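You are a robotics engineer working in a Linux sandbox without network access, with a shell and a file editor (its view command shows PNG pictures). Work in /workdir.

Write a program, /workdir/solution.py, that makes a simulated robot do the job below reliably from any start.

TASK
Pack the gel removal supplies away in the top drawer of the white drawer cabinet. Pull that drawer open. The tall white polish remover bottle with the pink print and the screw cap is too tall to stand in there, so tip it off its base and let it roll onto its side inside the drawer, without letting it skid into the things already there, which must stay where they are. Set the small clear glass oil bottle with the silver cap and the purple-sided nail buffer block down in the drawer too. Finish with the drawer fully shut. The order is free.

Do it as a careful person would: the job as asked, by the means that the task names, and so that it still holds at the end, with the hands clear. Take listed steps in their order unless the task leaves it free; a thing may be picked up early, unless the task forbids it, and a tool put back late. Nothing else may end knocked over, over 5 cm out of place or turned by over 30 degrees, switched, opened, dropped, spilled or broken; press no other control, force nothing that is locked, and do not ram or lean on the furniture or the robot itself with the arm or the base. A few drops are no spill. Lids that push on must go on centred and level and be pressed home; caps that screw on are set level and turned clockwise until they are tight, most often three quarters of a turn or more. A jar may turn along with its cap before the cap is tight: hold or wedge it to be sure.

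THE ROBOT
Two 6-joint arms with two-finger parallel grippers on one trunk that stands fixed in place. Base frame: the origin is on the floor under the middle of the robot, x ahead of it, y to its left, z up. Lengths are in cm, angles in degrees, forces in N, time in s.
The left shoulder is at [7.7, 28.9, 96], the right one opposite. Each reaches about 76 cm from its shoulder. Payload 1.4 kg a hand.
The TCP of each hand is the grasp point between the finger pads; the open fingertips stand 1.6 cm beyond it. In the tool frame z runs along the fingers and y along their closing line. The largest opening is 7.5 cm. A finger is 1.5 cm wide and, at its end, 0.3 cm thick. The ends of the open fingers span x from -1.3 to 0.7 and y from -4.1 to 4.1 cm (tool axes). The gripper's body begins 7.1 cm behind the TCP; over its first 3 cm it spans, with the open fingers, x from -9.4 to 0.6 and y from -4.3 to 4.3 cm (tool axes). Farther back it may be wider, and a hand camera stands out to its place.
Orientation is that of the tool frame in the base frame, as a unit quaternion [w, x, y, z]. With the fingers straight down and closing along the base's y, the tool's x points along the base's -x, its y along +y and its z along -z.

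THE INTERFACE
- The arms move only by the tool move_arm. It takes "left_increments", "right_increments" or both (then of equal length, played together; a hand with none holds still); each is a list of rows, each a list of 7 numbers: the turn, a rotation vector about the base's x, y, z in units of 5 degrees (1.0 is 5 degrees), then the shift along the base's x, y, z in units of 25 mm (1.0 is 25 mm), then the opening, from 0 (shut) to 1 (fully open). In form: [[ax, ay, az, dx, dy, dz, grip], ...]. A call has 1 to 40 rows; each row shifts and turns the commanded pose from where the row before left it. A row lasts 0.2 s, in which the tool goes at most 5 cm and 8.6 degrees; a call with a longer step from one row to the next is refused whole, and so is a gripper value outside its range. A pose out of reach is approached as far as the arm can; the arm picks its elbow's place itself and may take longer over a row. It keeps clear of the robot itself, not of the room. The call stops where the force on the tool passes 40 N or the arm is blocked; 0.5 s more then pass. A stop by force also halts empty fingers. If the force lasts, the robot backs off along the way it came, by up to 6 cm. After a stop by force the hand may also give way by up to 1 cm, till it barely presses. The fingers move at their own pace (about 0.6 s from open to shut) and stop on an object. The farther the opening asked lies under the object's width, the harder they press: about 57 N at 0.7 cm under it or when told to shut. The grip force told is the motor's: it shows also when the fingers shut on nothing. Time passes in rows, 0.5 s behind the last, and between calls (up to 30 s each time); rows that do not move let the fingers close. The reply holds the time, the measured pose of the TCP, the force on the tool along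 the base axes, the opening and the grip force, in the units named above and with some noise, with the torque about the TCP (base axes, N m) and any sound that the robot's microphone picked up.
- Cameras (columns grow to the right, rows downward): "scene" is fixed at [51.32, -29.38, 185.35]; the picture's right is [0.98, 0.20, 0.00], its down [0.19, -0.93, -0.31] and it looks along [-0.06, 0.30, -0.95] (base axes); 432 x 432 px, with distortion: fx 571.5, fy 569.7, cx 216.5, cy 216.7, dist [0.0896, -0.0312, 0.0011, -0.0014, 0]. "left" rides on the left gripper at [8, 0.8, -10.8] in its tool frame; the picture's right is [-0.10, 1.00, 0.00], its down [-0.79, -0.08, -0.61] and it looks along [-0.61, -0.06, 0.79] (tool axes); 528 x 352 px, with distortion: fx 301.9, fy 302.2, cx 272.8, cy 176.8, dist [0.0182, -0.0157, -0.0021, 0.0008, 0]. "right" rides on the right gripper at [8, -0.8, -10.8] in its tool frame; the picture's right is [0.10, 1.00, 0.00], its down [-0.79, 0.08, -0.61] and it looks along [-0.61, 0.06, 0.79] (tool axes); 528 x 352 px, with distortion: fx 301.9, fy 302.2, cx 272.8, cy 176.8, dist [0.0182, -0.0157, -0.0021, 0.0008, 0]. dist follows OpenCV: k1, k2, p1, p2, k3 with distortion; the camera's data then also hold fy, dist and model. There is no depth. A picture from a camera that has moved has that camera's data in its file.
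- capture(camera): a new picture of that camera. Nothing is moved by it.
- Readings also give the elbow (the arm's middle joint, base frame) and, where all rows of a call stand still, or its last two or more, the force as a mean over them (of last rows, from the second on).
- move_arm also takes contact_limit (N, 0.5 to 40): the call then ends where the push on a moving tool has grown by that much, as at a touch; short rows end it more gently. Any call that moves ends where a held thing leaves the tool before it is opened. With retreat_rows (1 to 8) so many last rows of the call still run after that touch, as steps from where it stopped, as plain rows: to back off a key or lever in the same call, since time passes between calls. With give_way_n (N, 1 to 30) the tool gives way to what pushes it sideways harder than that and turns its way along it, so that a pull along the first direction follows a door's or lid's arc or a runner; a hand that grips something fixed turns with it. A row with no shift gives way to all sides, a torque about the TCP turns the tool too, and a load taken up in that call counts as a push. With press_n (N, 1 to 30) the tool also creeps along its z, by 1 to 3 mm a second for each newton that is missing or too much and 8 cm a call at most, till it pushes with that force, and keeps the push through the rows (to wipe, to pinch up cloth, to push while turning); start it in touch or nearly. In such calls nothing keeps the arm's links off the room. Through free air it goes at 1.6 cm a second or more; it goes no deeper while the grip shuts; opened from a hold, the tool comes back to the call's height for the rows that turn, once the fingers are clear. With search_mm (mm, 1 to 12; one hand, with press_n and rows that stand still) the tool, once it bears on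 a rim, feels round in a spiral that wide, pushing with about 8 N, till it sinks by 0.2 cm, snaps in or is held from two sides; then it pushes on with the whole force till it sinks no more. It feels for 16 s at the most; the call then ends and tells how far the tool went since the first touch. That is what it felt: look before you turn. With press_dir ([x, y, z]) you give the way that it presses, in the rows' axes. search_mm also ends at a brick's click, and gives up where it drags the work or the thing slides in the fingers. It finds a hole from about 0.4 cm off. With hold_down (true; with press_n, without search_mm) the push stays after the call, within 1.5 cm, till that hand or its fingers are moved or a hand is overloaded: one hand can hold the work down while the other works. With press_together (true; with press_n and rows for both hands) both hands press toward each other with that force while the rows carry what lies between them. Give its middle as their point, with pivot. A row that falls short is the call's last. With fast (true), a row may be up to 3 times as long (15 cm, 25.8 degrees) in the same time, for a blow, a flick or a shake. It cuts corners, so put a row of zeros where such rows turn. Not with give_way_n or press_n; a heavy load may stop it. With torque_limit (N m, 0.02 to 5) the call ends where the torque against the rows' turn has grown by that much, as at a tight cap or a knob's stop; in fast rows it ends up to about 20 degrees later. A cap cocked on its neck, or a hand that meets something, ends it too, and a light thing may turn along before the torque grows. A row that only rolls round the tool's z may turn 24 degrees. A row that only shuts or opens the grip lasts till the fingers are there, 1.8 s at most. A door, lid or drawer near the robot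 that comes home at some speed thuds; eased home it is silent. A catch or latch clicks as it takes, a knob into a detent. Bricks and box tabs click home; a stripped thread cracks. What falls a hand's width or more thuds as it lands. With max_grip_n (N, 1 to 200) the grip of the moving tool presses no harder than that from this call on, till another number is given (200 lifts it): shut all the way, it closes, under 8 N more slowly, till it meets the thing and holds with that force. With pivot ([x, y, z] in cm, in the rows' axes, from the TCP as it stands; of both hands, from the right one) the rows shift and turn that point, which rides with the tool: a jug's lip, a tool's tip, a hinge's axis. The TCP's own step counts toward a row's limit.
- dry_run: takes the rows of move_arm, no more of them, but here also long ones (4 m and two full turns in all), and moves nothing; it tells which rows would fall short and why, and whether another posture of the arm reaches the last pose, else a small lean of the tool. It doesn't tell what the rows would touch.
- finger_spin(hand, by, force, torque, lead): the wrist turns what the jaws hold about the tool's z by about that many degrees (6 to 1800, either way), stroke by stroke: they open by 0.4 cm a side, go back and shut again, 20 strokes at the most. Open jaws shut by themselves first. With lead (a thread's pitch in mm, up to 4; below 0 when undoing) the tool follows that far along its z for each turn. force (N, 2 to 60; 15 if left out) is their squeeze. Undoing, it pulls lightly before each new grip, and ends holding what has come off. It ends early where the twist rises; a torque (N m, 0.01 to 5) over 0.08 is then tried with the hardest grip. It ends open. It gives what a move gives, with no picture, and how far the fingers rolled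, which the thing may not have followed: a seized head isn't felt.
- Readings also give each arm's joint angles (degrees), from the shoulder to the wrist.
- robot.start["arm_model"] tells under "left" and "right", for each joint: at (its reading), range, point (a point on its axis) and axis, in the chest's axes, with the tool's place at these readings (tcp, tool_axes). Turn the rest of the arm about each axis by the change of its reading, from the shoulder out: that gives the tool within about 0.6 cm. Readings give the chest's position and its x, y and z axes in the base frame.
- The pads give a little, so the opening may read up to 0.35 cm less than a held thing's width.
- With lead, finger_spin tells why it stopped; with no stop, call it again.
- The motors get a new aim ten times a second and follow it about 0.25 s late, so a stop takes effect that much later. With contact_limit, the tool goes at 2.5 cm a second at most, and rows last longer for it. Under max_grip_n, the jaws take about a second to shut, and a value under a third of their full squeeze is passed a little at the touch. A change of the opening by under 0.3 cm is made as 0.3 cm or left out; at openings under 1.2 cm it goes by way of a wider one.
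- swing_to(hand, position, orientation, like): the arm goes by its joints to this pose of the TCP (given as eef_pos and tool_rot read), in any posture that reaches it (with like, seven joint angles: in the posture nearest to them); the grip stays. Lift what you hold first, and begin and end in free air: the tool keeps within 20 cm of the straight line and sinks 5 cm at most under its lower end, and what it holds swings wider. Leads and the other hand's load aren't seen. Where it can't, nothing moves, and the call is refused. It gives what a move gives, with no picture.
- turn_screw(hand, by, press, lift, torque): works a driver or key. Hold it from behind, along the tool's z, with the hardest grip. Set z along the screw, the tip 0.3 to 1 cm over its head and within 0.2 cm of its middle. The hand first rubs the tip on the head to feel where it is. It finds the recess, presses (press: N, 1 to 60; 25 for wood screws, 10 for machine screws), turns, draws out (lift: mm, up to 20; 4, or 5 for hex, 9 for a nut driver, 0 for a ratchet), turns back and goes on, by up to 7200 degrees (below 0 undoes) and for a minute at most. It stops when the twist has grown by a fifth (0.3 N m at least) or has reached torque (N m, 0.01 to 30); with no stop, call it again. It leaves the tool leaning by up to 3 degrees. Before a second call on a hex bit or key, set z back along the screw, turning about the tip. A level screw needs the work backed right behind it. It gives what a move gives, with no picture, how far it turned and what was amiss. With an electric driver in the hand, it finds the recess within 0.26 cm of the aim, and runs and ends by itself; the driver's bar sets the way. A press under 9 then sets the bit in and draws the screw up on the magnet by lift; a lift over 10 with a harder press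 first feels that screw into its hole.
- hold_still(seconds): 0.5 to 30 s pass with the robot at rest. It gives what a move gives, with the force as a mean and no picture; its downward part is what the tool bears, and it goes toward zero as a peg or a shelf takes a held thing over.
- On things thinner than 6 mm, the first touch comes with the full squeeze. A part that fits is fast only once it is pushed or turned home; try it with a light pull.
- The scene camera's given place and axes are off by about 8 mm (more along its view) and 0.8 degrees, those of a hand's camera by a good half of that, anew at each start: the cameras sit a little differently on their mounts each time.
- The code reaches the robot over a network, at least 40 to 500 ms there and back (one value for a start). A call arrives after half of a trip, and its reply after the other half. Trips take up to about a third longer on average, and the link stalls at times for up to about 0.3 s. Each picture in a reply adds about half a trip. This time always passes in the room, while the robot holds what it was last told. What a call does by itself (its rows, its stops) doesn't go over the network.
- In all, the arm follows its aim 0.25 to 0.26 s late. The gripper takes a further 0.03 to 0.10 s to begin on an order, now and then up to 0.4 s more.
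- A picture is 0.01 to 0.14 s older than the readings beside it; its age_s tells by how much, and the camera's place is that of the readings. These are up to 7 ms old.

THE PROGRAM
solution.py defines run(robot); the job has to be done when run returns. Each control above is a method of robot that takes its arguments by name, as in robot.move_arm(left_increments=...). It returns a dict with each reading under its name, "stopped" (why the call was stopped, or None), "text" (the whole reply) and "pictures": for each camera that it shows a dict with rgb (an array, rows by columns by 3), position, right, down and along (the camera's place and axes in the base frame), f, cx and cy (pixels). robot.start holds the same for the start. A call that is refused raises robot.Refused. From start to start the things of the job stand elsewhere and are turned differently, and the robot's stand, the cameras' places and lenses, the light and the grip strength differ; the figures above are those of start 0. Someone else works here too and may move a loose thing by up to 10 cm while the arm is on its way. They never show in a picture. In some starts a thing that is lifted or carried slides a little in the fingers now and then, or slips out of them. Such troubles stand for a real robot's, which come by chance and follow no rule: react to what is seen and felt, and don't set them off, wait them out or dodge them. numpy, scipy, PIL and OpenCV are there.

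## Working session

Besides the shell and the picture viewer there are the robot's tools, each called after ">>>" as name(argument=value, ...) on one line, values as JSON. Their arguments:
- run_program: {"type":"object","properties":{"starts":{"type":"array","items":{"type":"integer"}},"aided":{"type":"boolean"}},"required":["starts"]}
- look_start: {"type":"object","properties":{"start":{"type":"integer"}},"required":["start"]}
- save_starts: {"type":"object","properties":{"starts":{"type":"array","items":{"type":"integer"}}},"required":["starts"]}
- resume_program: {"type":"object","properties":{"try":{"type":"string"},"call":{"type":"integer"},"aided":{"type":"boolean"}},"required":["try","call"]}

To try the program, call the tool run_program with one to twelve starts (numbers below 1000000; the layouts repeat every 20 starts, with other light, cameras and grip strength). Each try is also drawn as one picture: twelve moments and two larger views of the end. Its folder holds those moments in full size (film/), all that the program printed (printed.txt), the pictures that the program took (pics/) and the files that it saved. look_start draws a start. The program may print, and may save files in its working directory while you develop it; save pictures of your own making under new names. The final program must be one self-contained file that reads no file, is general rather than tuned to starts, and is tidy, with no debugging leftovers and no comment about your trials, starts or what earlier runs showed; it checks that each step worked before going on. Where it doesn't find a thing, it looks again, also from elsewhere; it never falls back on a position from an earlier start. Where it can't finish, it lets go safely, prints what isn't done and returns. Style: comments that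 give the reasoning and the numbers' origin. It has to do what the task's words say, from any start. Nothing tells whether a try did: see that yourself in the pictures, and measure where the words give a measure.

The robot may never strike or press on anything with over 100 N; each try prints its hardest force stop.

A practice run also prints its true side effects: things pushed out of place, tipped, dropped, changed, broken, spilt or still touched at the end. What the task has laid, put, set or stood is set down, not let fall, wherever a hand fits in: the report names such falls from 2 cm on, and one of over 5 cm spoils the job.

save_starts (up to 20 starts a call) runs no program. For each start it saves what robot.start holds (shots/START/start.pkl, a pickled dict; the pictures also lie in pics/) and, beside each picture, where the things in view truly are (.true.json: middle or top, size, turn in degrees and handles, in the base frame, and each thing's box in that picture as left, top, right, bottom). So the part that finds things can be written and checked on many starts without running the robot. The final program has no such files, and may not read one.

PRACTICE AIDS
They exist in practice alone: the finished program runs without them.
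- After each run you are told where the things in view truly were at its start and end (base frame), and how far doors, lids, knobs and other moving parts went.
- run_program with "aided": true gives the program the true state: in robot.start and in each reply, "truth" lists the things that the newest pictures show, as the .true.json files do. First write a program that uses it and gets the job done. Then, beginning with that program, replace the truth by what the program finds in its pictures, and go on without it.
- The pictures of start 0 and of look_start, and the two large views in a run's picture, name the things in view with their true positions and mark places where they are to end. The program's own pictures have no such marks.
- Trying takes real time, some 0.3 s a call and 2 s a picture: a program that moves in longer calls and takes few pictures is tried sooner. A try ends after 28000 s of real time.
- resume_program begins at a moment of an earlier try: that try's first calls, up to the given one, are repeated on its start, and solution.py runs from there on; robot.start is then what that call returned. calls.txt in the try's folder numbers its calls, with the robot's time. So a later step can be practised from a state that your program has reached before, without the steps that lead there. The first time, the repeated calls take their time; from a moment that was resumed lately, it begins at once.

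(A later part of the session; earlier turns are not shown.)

View /workdir/view/a.png

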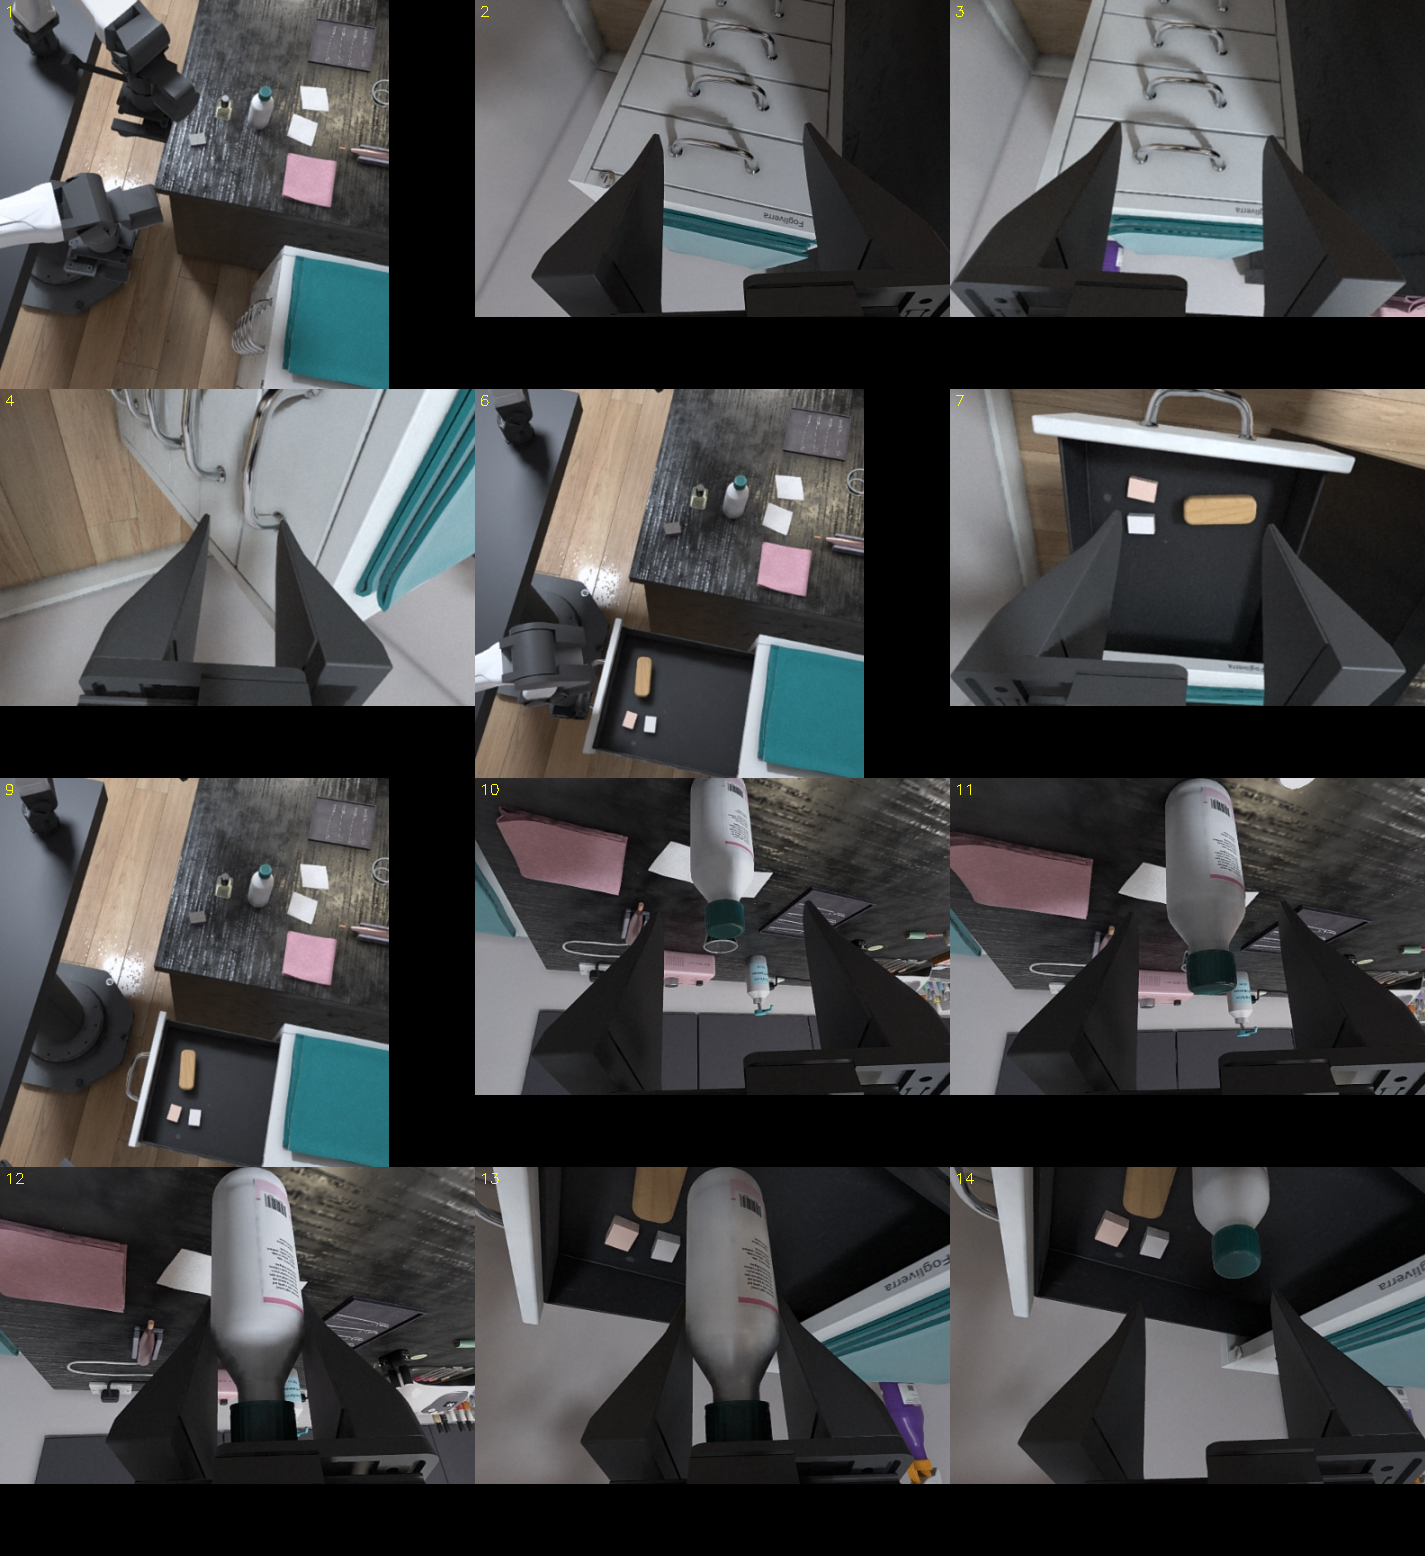

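```bash
cd /workdir && cat b.sh && wc -l src/* dev/* && cat src/10_geometry.py src/20_arm.py src/30_room.py
```

```text
cd /workdir; cat src/10_geometry.py src/20_arm.py src/30_room.py src/40_body.py src/60_plans.py "$@" > solution.py
   73 src/10_geometry.py
   93 src/20_arm.py
  134 src/30_room.py
  201 src/40_body.py
  195 src/60_plans.py
   89 dev/aided1.py
    3 dev/build.py
   22 dev/cam.py
   10 dev/data.py
   26 dev/e1.py
   30 dev/e2.py
    8 dev/e3.py
   44 dev/kin.py
   32 dev/mot.py
   39 dev/plan_test.py
   17 dev/t1.py
    8 dev/t2.py
   12 dev/t3.py
   15 dev/t4.py
   58 dev/t5.py
   21 dev/t6.py
   33 dev/t7.py
   17 dev/t8.py
 1180 total
import copy
import itertools

import cv2
import numpy as np
from scipy.ndimage import gaussian_filter, map_coordinates
from scipy.optimize import least_squares
from scipy.spatial.transform import Rotation

# --------------------------------------------------------------------------
# Geometry.  Lengths are in cm and angles in degrees throughout.
# --------------------------------------------------------------------------

UP = np.array([0.0, 0.0, 1.0])
HANDS = ("left", "right")


def unit(v):
    v = np.asarray(v, float)
    return v / np.linalg.norm(v, axis=-1, keepdims=True)


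def turn(axis, angle):
    """Rotation matrices about the axis 0, 1 or 2 (x, y, z); angle may be an array."""
    a = np.radians(np.asarray(angle, float))
    i, j = (axis + 1) % 3, (axis + 2) % 3
    R = np.zeros(a.shape + (3, 3))
    R[..., axis, axis] = 1
    R[..., i, i] = R[..., j, j] = np.cos(a)
    R[..., j, i] = np.sin(a)
    R[..., i, j] = -np.sin(a)
    return R


def from_rotvec(v):
    return Rotation.from_rotvec(np.array(v, float), degrees=True).as_matrix()


def to_rotvec(R):
    return Rotation.from_matrix(R).as_rotvec(degrees=True)


def apply(R, v):
    """R @ v over stacks of matrices and vectors."""
    return (R @ np.asarray(v, float)[..., None])[..., 0]


def heading(angle):
    a = np.radians(angle)
    return np.stack([np.cos(a), np.sin(a), np.zeros_like(a)], -1)


def bearing(v):
    return np.degrees(np.arctan2(v[..., 1], v[..., 0]))


def wrap(angle, period=360.0):
    return (angle + period / 2) % period - period / 2


def leaning(tilt, towards, roll=0.0):
    """Tool whose fingers point down, swung by tilt towards a compass bearing.

    Without roll the fingers close along a level line and the camera trails.
    """
    return turn(2, towards) @ turn(1, 180.0 - np.asarray(tilt, float)) @ turn(2, roll)


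def grid(*axes):
    """All combinations of the given values, as one flat array per axis."""
    return [g.ravel() for g in np.meshgrid(*[np.asarray(a, float) for a in axes], indexing="ij")]


# --------------------------------------------------------------------------
# The arms.  Link lengths are those of robot.start["arm_model"].
# --------------------------------------------------------------------------

SHOULDER_Z = 96.0
SHOULDER_OUT = 2.0                          # from the first joint's axis to the second's
UPPER_ARM = 26.4
FOREARM = np.hypot(24.5, 6.0)
FOREARM_KINK = np.degrees(np.arctan2(6.0, 24.5))
WRIST_LINK = 7.4
WRIST_TO_TCP = np.array([4.4, 0.0, 16.63])  # tool axes
FLANGE = turn(1, 90.0)                      # the tool's axes with the arm pointing ahead

# Joints as used here: bearing, shoulder, elbow, wrist pitch, wrist swing, roll.
# The elbow stays 15 degrees short of straight, where the arm would lose control of its reach.
JOINT_LOW = np.array([-140.0, -88.0, FOREARM_KINK + 15.0, -88.0, -88.0, -118.0])
JOINT_HIGH = np.array([140.0, 118.0, 175.0, 88.0, 88.0, 118.0])


class Arm:
    """Closed-form kinematics of one arm, over stacks of poses (base frame)."""

    def __init__(self, start, hand):
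        self.hand = hand
        self.side = 1.0 if hand == "left" else -1.0
        foot = np.add(start["arm_model"][hand]["point"][0], start["chest position"])
        self.foot = np.array([foot[0], foot[1], SHOULDER_Z])

    def forward(self, q):
        """TCP, tool axes, and the points shoulder, elbow, wrist pitch axis, wrist."""
        q = np.asarray(q, float)
        out = heading(q[..., 0])

        def link(length, from_vertical):
            a = np.radians(from_vertical)[..., None]
            return length * (np.sin(a) * out + np.cos(a) * UP)

        pitch = q[..., 1] + q[..., 2] + q[..., 3]
        shoulder = self.foot + SHOULDER_OUT * out
        elbow = shoulder + link(UPPER_ARM, q[..., 1])
        knuckle = elbow + link(FOREARM, q[..., 1] + q[..., 2] - FOREARM_KINK)
        wrist = knuckle + link(WRIST_LINK, pitch)
        R = turn(2, q[..., 0]) @ turn(1, pitch - 90) @ turn(2, q[..., 4]) @ turn(0, q[..., 5]) @ FLANGE
        return wrist + R @ WRIST_TO_TCP, R, (shoulder, elbow, knuckle, wrist)

    def inverse(self, p, R):
        """Joints for a pose, and how many degrees they stay inside their limits (below 0: out of reach)."""
        wrist = p - R @ WRIST_TO_TCP - self.foot
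        way = bearing(wrist)
        M = turn(2, -way) @ R @ FLANGE.T
        swing = np.degrees(np.arcsin(np.clip(M[..., 1, 0], -1, 1)))
        droop = np.arctan2(-M[..., 2, 0], M[..., 0, 0])
        roll = np.degrees(np.arctan2(-M[..., 1, 2], M[..., 1, 1]))
        x = np.hypot(wrist[..., 0], wrist[..., 1]) - SHOULDER_OUT - WRIST_LINK * np.cos(droop)
        z = wrist[..., 2] + WRIST_LINK * np.sin(droop)
        cosine = (x * x + z * z - UPPER_ARM ** 2 - FOREARM ** 2) / (2 * UPPER_ARM * FOREARM)
        bend = np.arccos(np.clip(cosine, -1, 1))
        lift = np.degrees(np.arctan2(x, z) - np.arctan2(FOREARM * np.sin(bend), UPPER_ARM + FOREARM * np.cos(bend)))
        elbow = np.degrees(bend) + FOREARM_KINK
        pitch = wrap(np.degrees(droop) + 90 - lift - elbow)
        q = np.stack(np.broadcast_arrays(way, lift, elbow, pitch, swing, roll), -1)
        return q, np.minimum(q - JOINT_LOW, JOINT_HIGH - q).min(-1)

    def balls(self, q, gap):
        """The arm as balls: centres, radii, and how many of the first ones are fingertips.

        The hand's measures are those of the data sheet and of its outline in the cameras.
        """
        p, R, (shoulder, elbow, knuckle, wrist) = self.forward(q)
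        tips, hand = [], []
        for s in (-1, 1):
            y = s * gap / 2
            tips += [(x, y + s * 0.2, 1.3, 0.3) for x in (-1.0, 0.4)]
            tips += [(x, y + s * 0.35, 0.0, 0.4) for x in (-2.2, -1.0, 0.3)]
            hand += [(x, y + s * 0.6, -2.0, 0.7) for x in (-3.7, -1.9, 0.0)]
            hand += [(x, y + s * 0.9, -4.3, 1.0) for x in (-6.0, -3.2, -0.3)]
            hand += [(x, y + s * 1.2, -6.4, 1.4) for x in (-8.3, -5.6, -3.0, -0.6)]
        hand += [(x, y, -8.7, 1.6) for x in (-7.9, -4.4, -0.9) for y in (-3.0, 0.0, 3.0)]
        hand += [(-4.4, 0.0, z, 3.1) for z in (-11.5, -14.5, -17.5)]
        hand += [(x, 0.0, -12.0, 0.7) for x in (0.5, 2.0, 3.5, 5.0, 6.5)]      # the camera's stalk
        hand += [(8.7, 0.8 * self.side, -11.7, 1.9)]                            # the camera
        local = np.array(tips + hand)
        centres = [p[..., None, :] + local[:, :3] @ np.swapaxes(R, -1, -2)]
        radii = list(local[:, 3])
        motor = np.cross(unit(wrist - knuckle), np.cross(UP, heading(np.asarray(q)[..., 0])))
        links = [(wrist + 6.8 * motor, 4.3), (knuckle + 3.0 * motor, 4.0)]
        links += [(knuckle + f * (elbow - knuckle), 4.2) for f in np.linspace(0, 1, 6)]
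        links += [(elbow + f * (shoulder - elbow), 4.2) for f in (0.2, 0.4)]
        centres += [c[..., None, :] for c, _ in links]
        radii += [r for _, r in links]
        return np.concatenate(centres, -2), np.array(radii), len(tips)


# --------------------------------------------------------------------------
# The furniture, in the room's frame: the origin is on the floor under the
# middle of the shut top drawer's handle, u runs into the cabinet, v to its
# left.  The measures were taken from pictures of the furniture; where it
# stands is found anew in every run.
# --------------------------------------------------------------------------

HANDLE_Z = 60.7
FRONT_U = 3.8               # the cabinet's front, behind the handle's bar
CABINET_HALF = 18.0
CABINET_Z = 68.8
GAP_TOP_Z = 66.4            # the dark gap over the top drawer; five more drawers follow
GAP_PITCH = 10.6
GAP_HALF = 15.65            # the gaps beside the drawers
INSIDE_U = 6.0              # the inside of the shut drawer begins here
INSIDE_LENGTH = 44.0
INSIDE_HALF = 14.0
DRAWER_Z = 56.55
DRAWER_RIM_Z = 63.4
DESK_Z = 76.0
DESK_U = -27.0              # the desk's front edge
DESK_V = 22.7               # its edge beside the cabinet
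WALL_V = -56.0

# The robot's shoulder plate, pedestal and mast (base frame: x, y and z ranges).
TRUNK = [(-6, 16, -41, 41, 83.5, 90), (0, 12, -6, 6, 0, 84), (-5, 1, -3, 3, 90, 150)]


class Box:
    """An upright box, turned by yaw about the vertical (base frame)."""

    def __init__(self, centre, size, yaw=0.0):
        self.centre = np.array(centre, float)
        self.half = np.array(size, float) / 2
        self.yaw = float(yaw)

    def distance(self, points):
        """Signed distance of points from the box."""
        d = np.abs((points - self.centre) @ turn(2, self.yaw)) - self.half
        return np.sqrt((np.maximum(d, 0) ** 2).sum(-1)) + np.minimum(d.max(-1), 0)


class Room:
    """Where the furniture stands, how far the drawer is out, and what lies about."""

    def __init__(self, origin, yaw):
        self.origin = np.array([origin[0], origin[1], 0.0])
        self.yaw = float(yaw)
        self.pull = 0.0
        self.things = {}        # the three things to pack, by name
        self.contents = []      # boxes round what was in the drawer already

    @property
    def axes(self):
        return turn(2, self.yaw)

    def to_base(self, points):
        return np.asarray(points, float) @ self.axes.T + self.origin

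    def to_room(self, points):
        return (np.asarray(points, float) - self.origin) @ self.axes

    def box(self, *ranges):
        low, high = np.array(ranges[0::2], float), np.array(ranges[1::2], float)
        return Box(self.to_base((low + high) / 2), high - low, self.yaw)

    def supports(self):
        """What things stand on.  Fingertips have to come close to these."""
        return [self.box(DESK_U, 60, DESK_V, 160, 0, DESK_Z),
                self.box(INSIDE_U - self.pull, 10, -INSIDE_HALF, INSIDE_HALF, 55.5, DRAWER_Z)]

    def drawer_parts(self):
        front = FRONT_U - self.pull
        return [self.box(front, INSIDE_U - self.pull, -GAP_HALF, GAP_HALF, 55.5, GAP_TOP_Z),
                self.box(front - 4.4, front, -6.3, 6.3, HANDLE_Z - 0.6, HANDLE_Z + 0.8),
                self.box(front, 10, INSIDE_HALF, INSIDE_HALF + 0.6, 55.5, DRAWER_RIM_Z),
                self.box(front, 10, -INSIDE_HALF - 0.6, -INSIDE_HALF, 55.5, DRAWER_RIM_Z)]

    def fixtures(self):
        return [self.box(FRONT_U, 55, -CABINET_HALF, CABINET_HALF, 0, CABINET_Z),
                self.box(FRONT_U + 2.5, 55, -CABINET_HALF, CABINET_HALF, 0, CABINET_Z + 3),  # with its towels
                self.box(-0.6, FRONT_U, -6.3, 6.3, 0, HANDLE_Z - GAP_PITCH + 1),             # the lower handles
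                self.box(1, 60, DESK_V + 3, 160, 0, DESK_Z + 3),      # towel, wipes and drill on the desk
                self.box(-200, 200, WALL_V - 10, WALL_V, 0, 250),
                *[Box(np.add(t[0::2], t[1::2]) / 2, np.subtract(t[1::2], t[0::2])) for t in TRUNK]]

    def obstacles(self, without=()):
        """All but the supports.  without may name things, and "drawer" for its moving parts."""
        boxes = self.fixtures() + [t.box() for name, t in self.things.items() if name not in without]
        return boxes if "drawer" in without else boxes + self.drawer_parts() + self.contents

    def in_drawer(self, point):
        u, v, z = self.to_room(point)
        return abs(v) < INSIDE_HALF and 0 < u + self.pull - INSIDE_U < INSIDE_LENGTH and DRAWER_Z < z < GAP_TOP_Z


# --------------------------------------------------------------------------
# The things to pack.  A thing's own z runs from its base to its top.
# --------------------------------------------------------------------------

REMOVER, OIL, BUFFER = "polish remover bottle", "oil bottle", "nail buffer"
SIZE = {REMOVER: (4.8, 4.8, 13.6), OIL: (3.5, 3.5, 7.2), BUFFER: (3.6, 2.7, 1.3)}


class Thing:
    """One of the three things: the middle of its bounding box and its own axes (base frame)."""

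    def __init__(self, name, centre, axes):
        self.name = name
        self.size = np.array(SIZE[name])
        self.centre = np.array(centre, float)
        self.axes = np.array(axes, float)

    @property
    def upright(self):
        return abs(self.axes[2, 2]) > 0.7

    @property
    def height(self):
        return self.size[np.abs(self.axes[2]).argmax()]

    def box(self):
        standing = np.abs(self.axes[2]).argmax()
        a, b = [i for i in range(3) if i != standing]
        return Box(self.centre, self.size[[a, b, standing]], bearing(self.axes[:, a]))

    def balls(self):
        """Centres (base frame) and radii of balls that cover the thing."""
        radius = np.hypot(*self.size[:2]) / 2 if self.name != REMOVER else self.size[0] / 2 + 0.3
        reach = max(self.size[2] / 2 - radius / 2, 0)
        along = np.linspace(-reach, reach, 1 + int(2 * reach / radius))
        return self.centre + along[:, None] * self.axes[:, 2], np.full(len(along), radius)
```

```bash
cd /workdir && cat src/40_body.py src/60_plans.py
```

```text
# --------------------------------------------------------------------------
# Moving.
# --------------------------------------------------------------------------

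FULL_GAP = 7.5
ROW_SHIFT, ROW_TURN = 2.5, 5.0      # the units of move_arm's rows
MAX_ROWS = 40
PARK = {"left": np.array([25.0, -5.0, 110.0, 50.0, 0.0, 0.0]),
        "right": np.array([-25.0, -5.0, 110.0, 50.0, 0.0, 0.0])}


class Trouble(Exception):
    """A step didn't come out as it should."""


class Hand:
    """One arm: where it is, what it would hit, and moves along planned paths.

    The joints are soft, so the tool rests a little off its command.  The hand
    keeps the command (aim) and that lag (slack) and aims off by it.
    """

    def __init__(self, robot, name, readings):
        self.robot = robot
        self.name = name
        self.readings = readings        # the latest reply, shared between the hands
        self.arm = Arm(robot.start, name)
        self.aim = self.read_pose()
        self.slack = np.zeros(6)        # aim less reading in free air: shift and rotation vector
        self.skew = np.zeros(3)         # true less read orientation, about the wrist's axes
        self.opening = FULL_GAP
        self.load = None                # what is held: name, its centre and axes in the tool's frame
        self.other = None
        self.room = None

    # ---- state

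    def read(self, key):
        return self.readings[f"{self.name}_{key}"]

    def read_pose(self):
        w, x, y, z = self.read("tool_rot")
        return np.array(self.read("eef_pos"), float), Rotation.from_quat([x, y, z, w]).as_matrix()

    def joints(self):
        return self.arm.inverse(*self.read_pose())[0]

    def wrist_axes(self, p, R):
        """The tool's axes without the last joint's roll; the wrist's play turns about these."""
        return R @ turn(2, -self.arm.inverse(p, R)[0][..., 5])

    def pose(self):
        """Where the tool truly is, as far as known."""
        p, R = self.read_pose()
        return p, from_rotvec(self.wrist_axes(p, R) @ self.skew) @ R

    def held(self):
        """The thing in the fingers, where it is now."""
        name, centre, axes = self.load
        p, R = self.pose()
        return Thing(name, p + R @ centre, R @ axes)

    # ---- planning

    def clearance(self, q, gap, without=(), graze=False, loaded=False):
        """Least distance of the arm from everything else, for a stack of joint positions.

        With graze the fingers may come down close to the desk or the drawer's floor.
        """
        centres, radii, tips = self.arm.balls(q, gap)
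        if loaded and self.load:
            p, R, _ = self.arm.forward(q)
            local, more = Thing(*self.load).balls()
            centres = np.concatenate([centres, p[..., None, :] + local @ np.swapaxes(R, -1, -2)], -2)
            radii = np.r_[radii, more]
        leeway = np.where(np.arange(len(radii)) < tips, 3.0, 0.5) if graze else 0.0
        near = np.min([b.distance(centres) for b in self.room.supports()], 0) + leeway
        for box in self.room.obstacles(without):
            near = np.minimum(near, box.distance(centres))
        theirs, their_radii, _ = self.other.arm.balls(self.other.joints(), FULL_GAP)
        for c, r in zip(theirs[their_radii > 1.5][::2], their_radii[their_radii > 1.5][::2]):
            near = np.minimum(near, np.linalg.norm(centres - c, axis=-1) - r - 4.0)
        return (near - radii).min(-1)

    def quality(self, p, R, gap, **kind):
        """How well poses can be taken, in cm of clearance; 3 degrees short of a joint's limit count as 1 cm."""
        q, margin = self.arm.inverse(p, R)
        value = np.array(margin / 3.0)
        reached = value > 0
        if reached.any():
            value[reached] = np.minimum(value[reached], self.clearance(q[reached], gap, **kind))
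        return value

    def route(self, goal):
        """A path through the joints' space, by two points on the way, that keeps well clear of everything."""
        start = self.joints()
        rng = np.random.default_rng(0)
        share = np.linspace(0, 1, 9)[1:, None]
        ends = self.clearance(np.array([start, goal]), self.opening, loaded=True)
        for count, spread in ((1, 0.0), (150, 12.0), (600, 35.0)):
            at = np.sort(rng.uniform(0, 1, (count, 2, 1)), 1)
            vias = start + at * (goal - start) + spread * rng.normal(size=(count, 2, 6)) * [0.7, 1, 1, 1, 0.5, 0.5]
            vias[..., 1] -= spread * rng.uniform(0, 2, (count, 1))       # a shoulder that leans back lifts the hand
            vias = np.clip(vias, JOINT_LOW + 3, JOINT_HIGH - 3)
            stops = [np.broadcast_to(start, (count, 6)), vias[:, 0], vias[:, 1], np.broadcast_to(goal, (count, 6))]
            q = np.concatenate([a[:, None] + share * (b - a)[:, None] for a, b in zip(stops, stops[1:])], 1)
            free = self.clearance(q, self.opening, loaded=True)
            steps = np.abs(np.diff(q, axis=1, prepend=stops[0][:, None])) @ [1, 1, 0.8, 0.4, 0.3, 0.2]
            cost = (steps * (1 + np.maximum(4.0 - free, 0) ** 2)).sum(1)
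            passable = free.min(1) > min(1.5, ends.min() - 0.3)
            if passable.any() and (spread or free.min() > min(4.0, ends.min() - 0.1)):
                best = np.where(passable, cost, np.inf).argmin()
                return np.concatenate([np.linspace(a[best], b[best], 20) for a, b in zip(stops, stops[1:])])
        raise Trouble(f"the {self.name} arm finds no free way")

    # ---- moving

    def send(self, rows, **options):
        """Play rows of (turn, shift); returns why they were stopped, or None."""
        grip = float(np.clip(self.opening / FULL_GAP, 0, 1))
        rows = np.reshape(rows, (-1, 6))
        for first in range(0, len(rows), MAX_ROWS):
            part = rows[first:first + MAX_ROWS]
            scaled = [[*map(float, r[:3] / ROW_TURN), *map(float, r[3:] / ROW_SHIFT), grip] for r in part]
            reply = self.robot.move_arm(**{f"{self.name}_increments": scaled}, **options)
            self.readings.update(reply)
            short = "out of reach" in reply["text"]
            if reply["stopped"] or short:
                # Either way the robot drops the rest of the command and holds where it is.
                self.aim = self.read_pose()
                return reply["stopped"] or "out of reach"
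            p, R = self.aim
            for r in part:
                p, R = p + r[3:], from_rotvec(r[:3]) @ R
            self.aim = p, R
        return None

    def follow(self, p, R, speed, **options):
        """Take the tool through true poses at a speed in cm/s, easing in and out."""
        p, R = np.reshape(p, (-1, 3)), np.reshape(R, (-1, 3, 3))
        R = from_rotvec(self.slack[3:]) @ from_rotvec(-self.wrist_axes(p, R) @ self.skew) @ R
        p = np.vstack([self.aim[0], p + self.slack[:3]])
        R = np.concatenate([self.aim[1][None], R])
        turns = to_rotvec(R[1:] @ np.swapaxes(R[:-1], 1, 2))
        # A row lasts 0.2 s; a turn of 2 degrees counts like a shift of 1 cm.
        length = np.maximum(np.linalg.norm(np.diff(p, axis=0), axis=1), np.linalg.norm(turns, axis=1) / 2)
        gone = np.r_[0, np.cumsum(length + 1e-6)]
        count = int(np.ceil(gone[-1] / (0.2 * speed))) + 2
        pace = np.minimum(np.minimum(np.arange(1, count + 1), np.arange(count, 0, -1)), 3.0)
        marks = np.r_[0, np.cumsum(pace)] / pace.sum() * gone[-1]
        leg = np.clip(np.searchsorted(gone, marks) - 1, 0, len(length) - 1)
        part = ((marks - gone[leg]) / (length[leg] + 1e-6))[:, None]
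        p = p[leg] + part * (p[leg + 1] - p[leg])
        R = from_rotvec(part * turns[leg]) @ R[leg]
        return self.send(np.c_[to_rotvec(R[1:] @ np.swapaxes(R[:-1], 1, 2)), np.diff(p, axis=0)], **options)

    def note_slack(self, weight=1.0):
        """In free air, what the tool lacks of its aim is the joints' own lag."""
        p, R = self.read_pose()
        now = np.r_[self.aim[0] - p, to_rotvec(self.aim[1] @ R.T)]
        self.slack += weight * (np.clip(now, [-2.5] * 3 + [-6] * 3, [2.5] * 3 + [6] * 3) - self.slack)

    def move(self, p, R=None, speed=8.0, within=None):
        """Straight through free air; with within, corrected till the tool is that close."""
        R = self.pose()[1] if R is None else R
        for attempt in range(4):
            stopped = self.follow(p, R, speed)
            if stopped:
                raise Trouble(f"the {self.name} arm was stopped: {stopped}")
            # Friction holds a joint till it is pulled hard enough and then lets it jump: correct in part only.
            self.note_slack(0.7)
            if within is None or np.linalg.norm(self.pose()[0] - p) < within:
                return

    def travel(self, p, R):
        """To a pose by a free way."""
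        self.travel_joints(self.arm.inverse(p, R)[0])

    def travel_joints(self, goal):
        if np.abs(goal - self.joints()).max() < 3:
            return
        p, R, _ = self.arm.forward(self.route(goal))
        stopped = self.follow(p[1:], R[1:], 13.0 if self.load else 19.0)
        if stopped:
            raise Trouble(f"the {self.name} arm was stopped: {stopped}")
        self.note_slack(0.7)

    def park(self):
        self.travel_joints(PARK[self.name])

    def fingers(self, opening, force=None):
        """Open or shut the fingers, and wait for them."""
        self.opening = opening
        self.send(np.zeros((3, 6)), **({"max_grip_n": force} if force else {}))
        return self.read("finger_gap")

    def relax(self):
        """Take the strain off: aim at where the tool is, so that it doesn't jump when it comes free."""
        self.follow(*self.pose(), 8.0)


# --------------------------------------------------------------------------
# Choosing grips and places.
# --------------------------------------------------------------------------

FINGERTIP = 1.6         # the fingertips stand this far beyond the TCP
STAND_OFF = 9.0         # the last look is taken from this far back along the fingers
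ENOUGH = 1.0            # least clearance of a plan; the hand is placed to about half of it
GRIP_FORCE = {REMOVER: 20.0, OIL: 15.0, BUFFER: 8.0}


class Grips:
    """Candidate poses of the tool on a thing, with the width gripped and a cost for each."""

    def __init__(self, p, R, width, cost):
        self.p, self.R = np.broadcast_to(p, R.shape[:-1]).copy(), R
        self.width, self.cost = np.broadcast_to(width, len(R)), np.broadcast_to(cost, len(R))

    def __getitem__(self, chosen):
        return Grips(self.p[chosen], self.R[chosen], self.width[chosen], self.cost[chosen])

    def __len__(self):
        return len(self.R)


def grips_on(thing):
    """The fingers always close along a level line, on two opposite faces or round a bottle."""
    foot = thing.centre - UP * thing.height / 2
    if thing.name == REMOVER and thing.upright:
        # On the straight wall, just under the shoulder; the cap then stays short of the palm.
        tilt, towards = grid(range(0, 61, 5), range(-180, 180, 15))
        return Grips(foot + 8.2 * UP, leaning(tilt, towards), 4.8, tilt / 60)
    if thing.name == OIL and thing.upright:
        tilt, towards = grid(range(0, 51, 5), range(-180, 180, 15))
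        return Grips(foot + 5.7 * UP, leaning(tilt, towards), 1.7, tilt / 60)
    box = thing.box()
    tilt, quarter = grid(range(-20, 41, 5), range(4))
    width = 2 * box.half[(quarter.astype(int) + 1) % 2]
    # A leaning finger's lowest corner is its trailing (0.7 cm from the TCP) or its leading one (1.3 cm).
    t = np.radians(tilt)
    lowest = FINGERTIP * np.cos(t) + np.maximum(0.7 * np.sin(t), -1.3 * np.sin(t))
    ahead = heading(box.yaw + 90 * quarter)
    p = foot + np.maximum(lowest + 0.25, thing.height / 2)[:, None] * UP
    p -= ahead * (np.minimum(p[:, 2] - thing.centre[2], FINGERTIP) * np.sin(t) + 0.3 * np.cos(t))[:, None]
    grips = Grips(p, leaning(tilt, box.yaw + 90 * quarter), width, np.abs(tilt) / 60 + width / 4)
    return grips[width < 5.5]


def open_for(width, spare):
    return min(FULL_GAP, width + spare)


def pick_quality(hand, thing, grips):
    """Clearance at the grip, on the way in, and with the thing lifted."""
    gap = open_for(grips.width.max(), 3.5)
    value = hand.quality(grips.p, grips.R, gap, without=[thing.name], graze=True)
    for offset in (-0.5 * STAND_OFF * grips.R[:, :, 2], -STAND_OFF * grips.R[:, :, 2], 5.0 * UP):
        live = value > 0
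        if live.any():
            there = hand.quality((grips.p + offset)[live], grips.R[live], gap, without=[thing.name], graze=True)
            value[live] = np.minimum(value[live], there)
    return value


class Places:
    """Candidate poses of a thing that is set down, with a cost for each."""

    def __init__(self, name, centre, axes, cost):
        self.name, self.centre, self.axes, self.cost = name, centre, axes, cost


def footroom(room, name, points):
    """Free space round level points of a thing's outline (the last but one axis lists them)."""
    boxes = room.obstacles(without=[name])
    return np.min([b.distance(points) for b in boxes], 0).min(-1)


def upright_places(name, foot, cost, yaws=range(-180, 180, 15)):
    index, yaw = grid(range(len(foot)), yaws)
    index = index.astype(int)
    return Places(name, foot[index] + UP * SIZE[name][2] / 2, turn(2, yaw), cost[index])


def drawer_places(room, name):
    """Spots on the free floor of the open drawer."""
    u, v = grid(np.arange(INSIDE_U - room.pull + 3, FRONT_U - 3, 1.5), np.arange(-10.5, 10.6, 1.5))
    foot = room.to_base(np.c_[u, v, np.full(len(u), DRAWER_Z)])
    radius = np.hypot(*SIZE[name][:2]) / 2 if name != REMOVER else SIZE[name][0] / 2
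    free = footroom(room, name, foot[:, None] + 1.0 * UP) - radius
    cost = -np.minimum(free, 4.0) / 2
    if name == REMOVER:
        # It will fall along the drawer, away from what lies in front, and its top must pass under the
        # cabinet's upper rail.  Lying that way it can't roll when the drawer moves.
        top = np.hypot(SIZE[name][2], radius + 1.4)
        rail = np.hypot(FRONT_U - u - radius, GAP_TOP_Z - DRAWER_Z) - top
        lane = foot[:, None] + np.arange(0, 17, 2.0)[:, None] * room.axes[:, 0] + 1.0 * UP
        others = room.contents + [t.box() for n, t in room.things.items() if n != name]
        beside = np.min([b.distance(lane).min(-1) for b in others] + [np.full(len(u), 99.0)], 0) - radius
        free = np.minimum(free, np.minimum(beside, np.where(u < -5, rail + 0.8, -1)))
        cost = -np.minimum(free, 4.0) / 2 + np.abs(np.abs(v) - 7.0) / 4
    keep = free > 1.8
    return upright_places(name, foot[keep], cost[keep])


def desk_places(room, name):
    """Spots on the desk's corner by the cabinet, which both arms reach."""
    u, v = grid(DESK_U + np.arange(5, 24, 3.0), DESK_V + np.arange(5, 18, 3.0))
    foot = room.to_base(np.c_[u, v, np.full(len(u), DESK_Z)])
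    free = footroom(room, name, foot[:, None] + 1.0 * UP) - np.hypot(*SIZE[name][:2]) / 2
    keep = free > 2.5
    return upright_places(name, foot[keep], ((u - DESK_U + 2 * (v - DESK_V)) / 30)[keep])


def place_quality(hand, places, centre, axes, width):
    """Tool poses that put a thing, held as given in the tool's frame, at the places; and their clearance."""
    R = places.axes @ axes.T
    p = places.centre - R @ centre
    gap = open_for(width, 2.0)
    value = hand.quality(p, R, gap, without=[places.name], graze=True)
    for rise in (4.0, 9.0):
        live = value > 0
        if live.any():
            there = hand.quality(p[live] + rise * UP, R[live], gap, without=[places.name], graze=True)
            value[live] = np.minimum(value[live], there)
    return p, R, value


def merit(clearance, cost):
    """Clearance counts up to 3 cm; a plan with too little of it has no merit at all."""
    return np.where(clearance > ENOUGH, np.minimum(clearance, 3.0) - cost, -np.inf)


def in_tool(thing, p, R):
    return R.T @ (thing.centre - p), R.T @ thing.axes


def plan_carry(hand, thing, places):
    """The best grip with which this hand can take the thing and set it down: (merit, grip, places' merits)."""
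    best = (-np.inf, None, None)
    grips = grips_on(thing)
    if not len(places.cost):
        return best
    picks = merit(pick_quality(hand, thing, grips), grips.cost)
    tried = set()
    for i in np.argsort(-picks):
        centre, axes = in_tool(thing, grips.p[i], grips.R[i])
        # Grips that differ only by a turn about the thing's own axis reach the same places.
        kind = (*np.round(axes[:, 2], 2), grips.width[i])
        if picks[i] + 3.0 - places.cost.min() <= best[0] or not np.isfinite(picks[i]):
            break
        if kind not in tried:
            tried.add(kind)
            puts = merit(place_quality(hand, places, centre, axes, grips.width[i])[2], places.cost)
            if picks[i] + puts.max() > best[0]:
                best = (picks[i] + puts.max(), grips[[i]], puts)
    return best


def plan_pull(hand):
    """How this hand can draw the drawer out: (merit, distance, tool poses from shut to open).

    One finger goes behind the bar and one before it.  The tool leans forward to
    reach the shut drawer and rises about the bar as it comes near the robot.
    """
    room = hand.room
    pull, first, last, roll, aside = grid(range(26, 38), (25, 30, 35, 40, 45), (12, 18, 24, 30), (-90, 90), (-20, 0, 20))
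    share = np.linspace(0, 1, 9)
    tilt = first[:, None] + share * (last - first)[:, None]
    R = leaning(tilt, room.yaw, roll[:, None]) @ turn(1, aside[:, None])
    p = room.to_base([0, 0, HANDLE_Z]) - (pull[:, None] * share)[..., None] * room.axes[:, 0]
    value = hand.quality(p, R, 3.6, without=["drawer"], graze=True).min(1)
    value = np.minimum(value, hand.quality(p[:, -1] - 4.0 * R[:, -1, :, 2], R[:, -1], 3.6, without=["drawer"]))
    cost = (37 - pull) / 3 + np.abs(aside) / 15 + np.abs(first - 35) / 20 + np.abs(last - 20) / 30
    merits = np.where(value > 0.4, np.minimum(value, 1.5) - cost, -np.inf)
    i = merits.argmax()
    return merits[i], pull[i], p[i], R[i]


def plan_view(hand, target, along, distance):
    """A pose from which the hand's camera sees a point over the fingertips, as nearly as wished."""
    tilt, towards, roll, reach = grid(range(-10, 61, 10), range(-180, 180, 15), (-60, -30, 0, 30, 60),
                                      distance * np.array([0.7, 0.85, 1.0, 1.2]))
    R = leaning(tilt, towards, roll)
    sight = R @ unit([-0.38, 0.0, 0.92])       # 15 degrees over the camera's axis
    eye = target - reach[:, None] * sight
    p = eye - R @ [8.0, 0.0, -10.8]
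    cost = np.degrees(np.arccos(np.clip(sight @ unit(along), -1, 1))) / 8 + np.abs(reach / distance - 1) * 4
    cost += np.abs(roll) / 60
    line = eye[:, None] + np.linspace(0, 0.8, 9)[:, None] * (target - eye)[:, None]
    hidden = np.min([b.distance(line).min(1) for b in hand.room.supports() + hand.room.fixtures()], 0) < 2.0
    free = hand.quality(p, R, FULL_GAP, loaded=True)
    merits = np.where((free > 2.5) & ~hidden, np.minimum(free, 5.0) / 2 - cost, -np.inf)
    i = merits.argmax()
    return merits[i], p[i], R[i]
```

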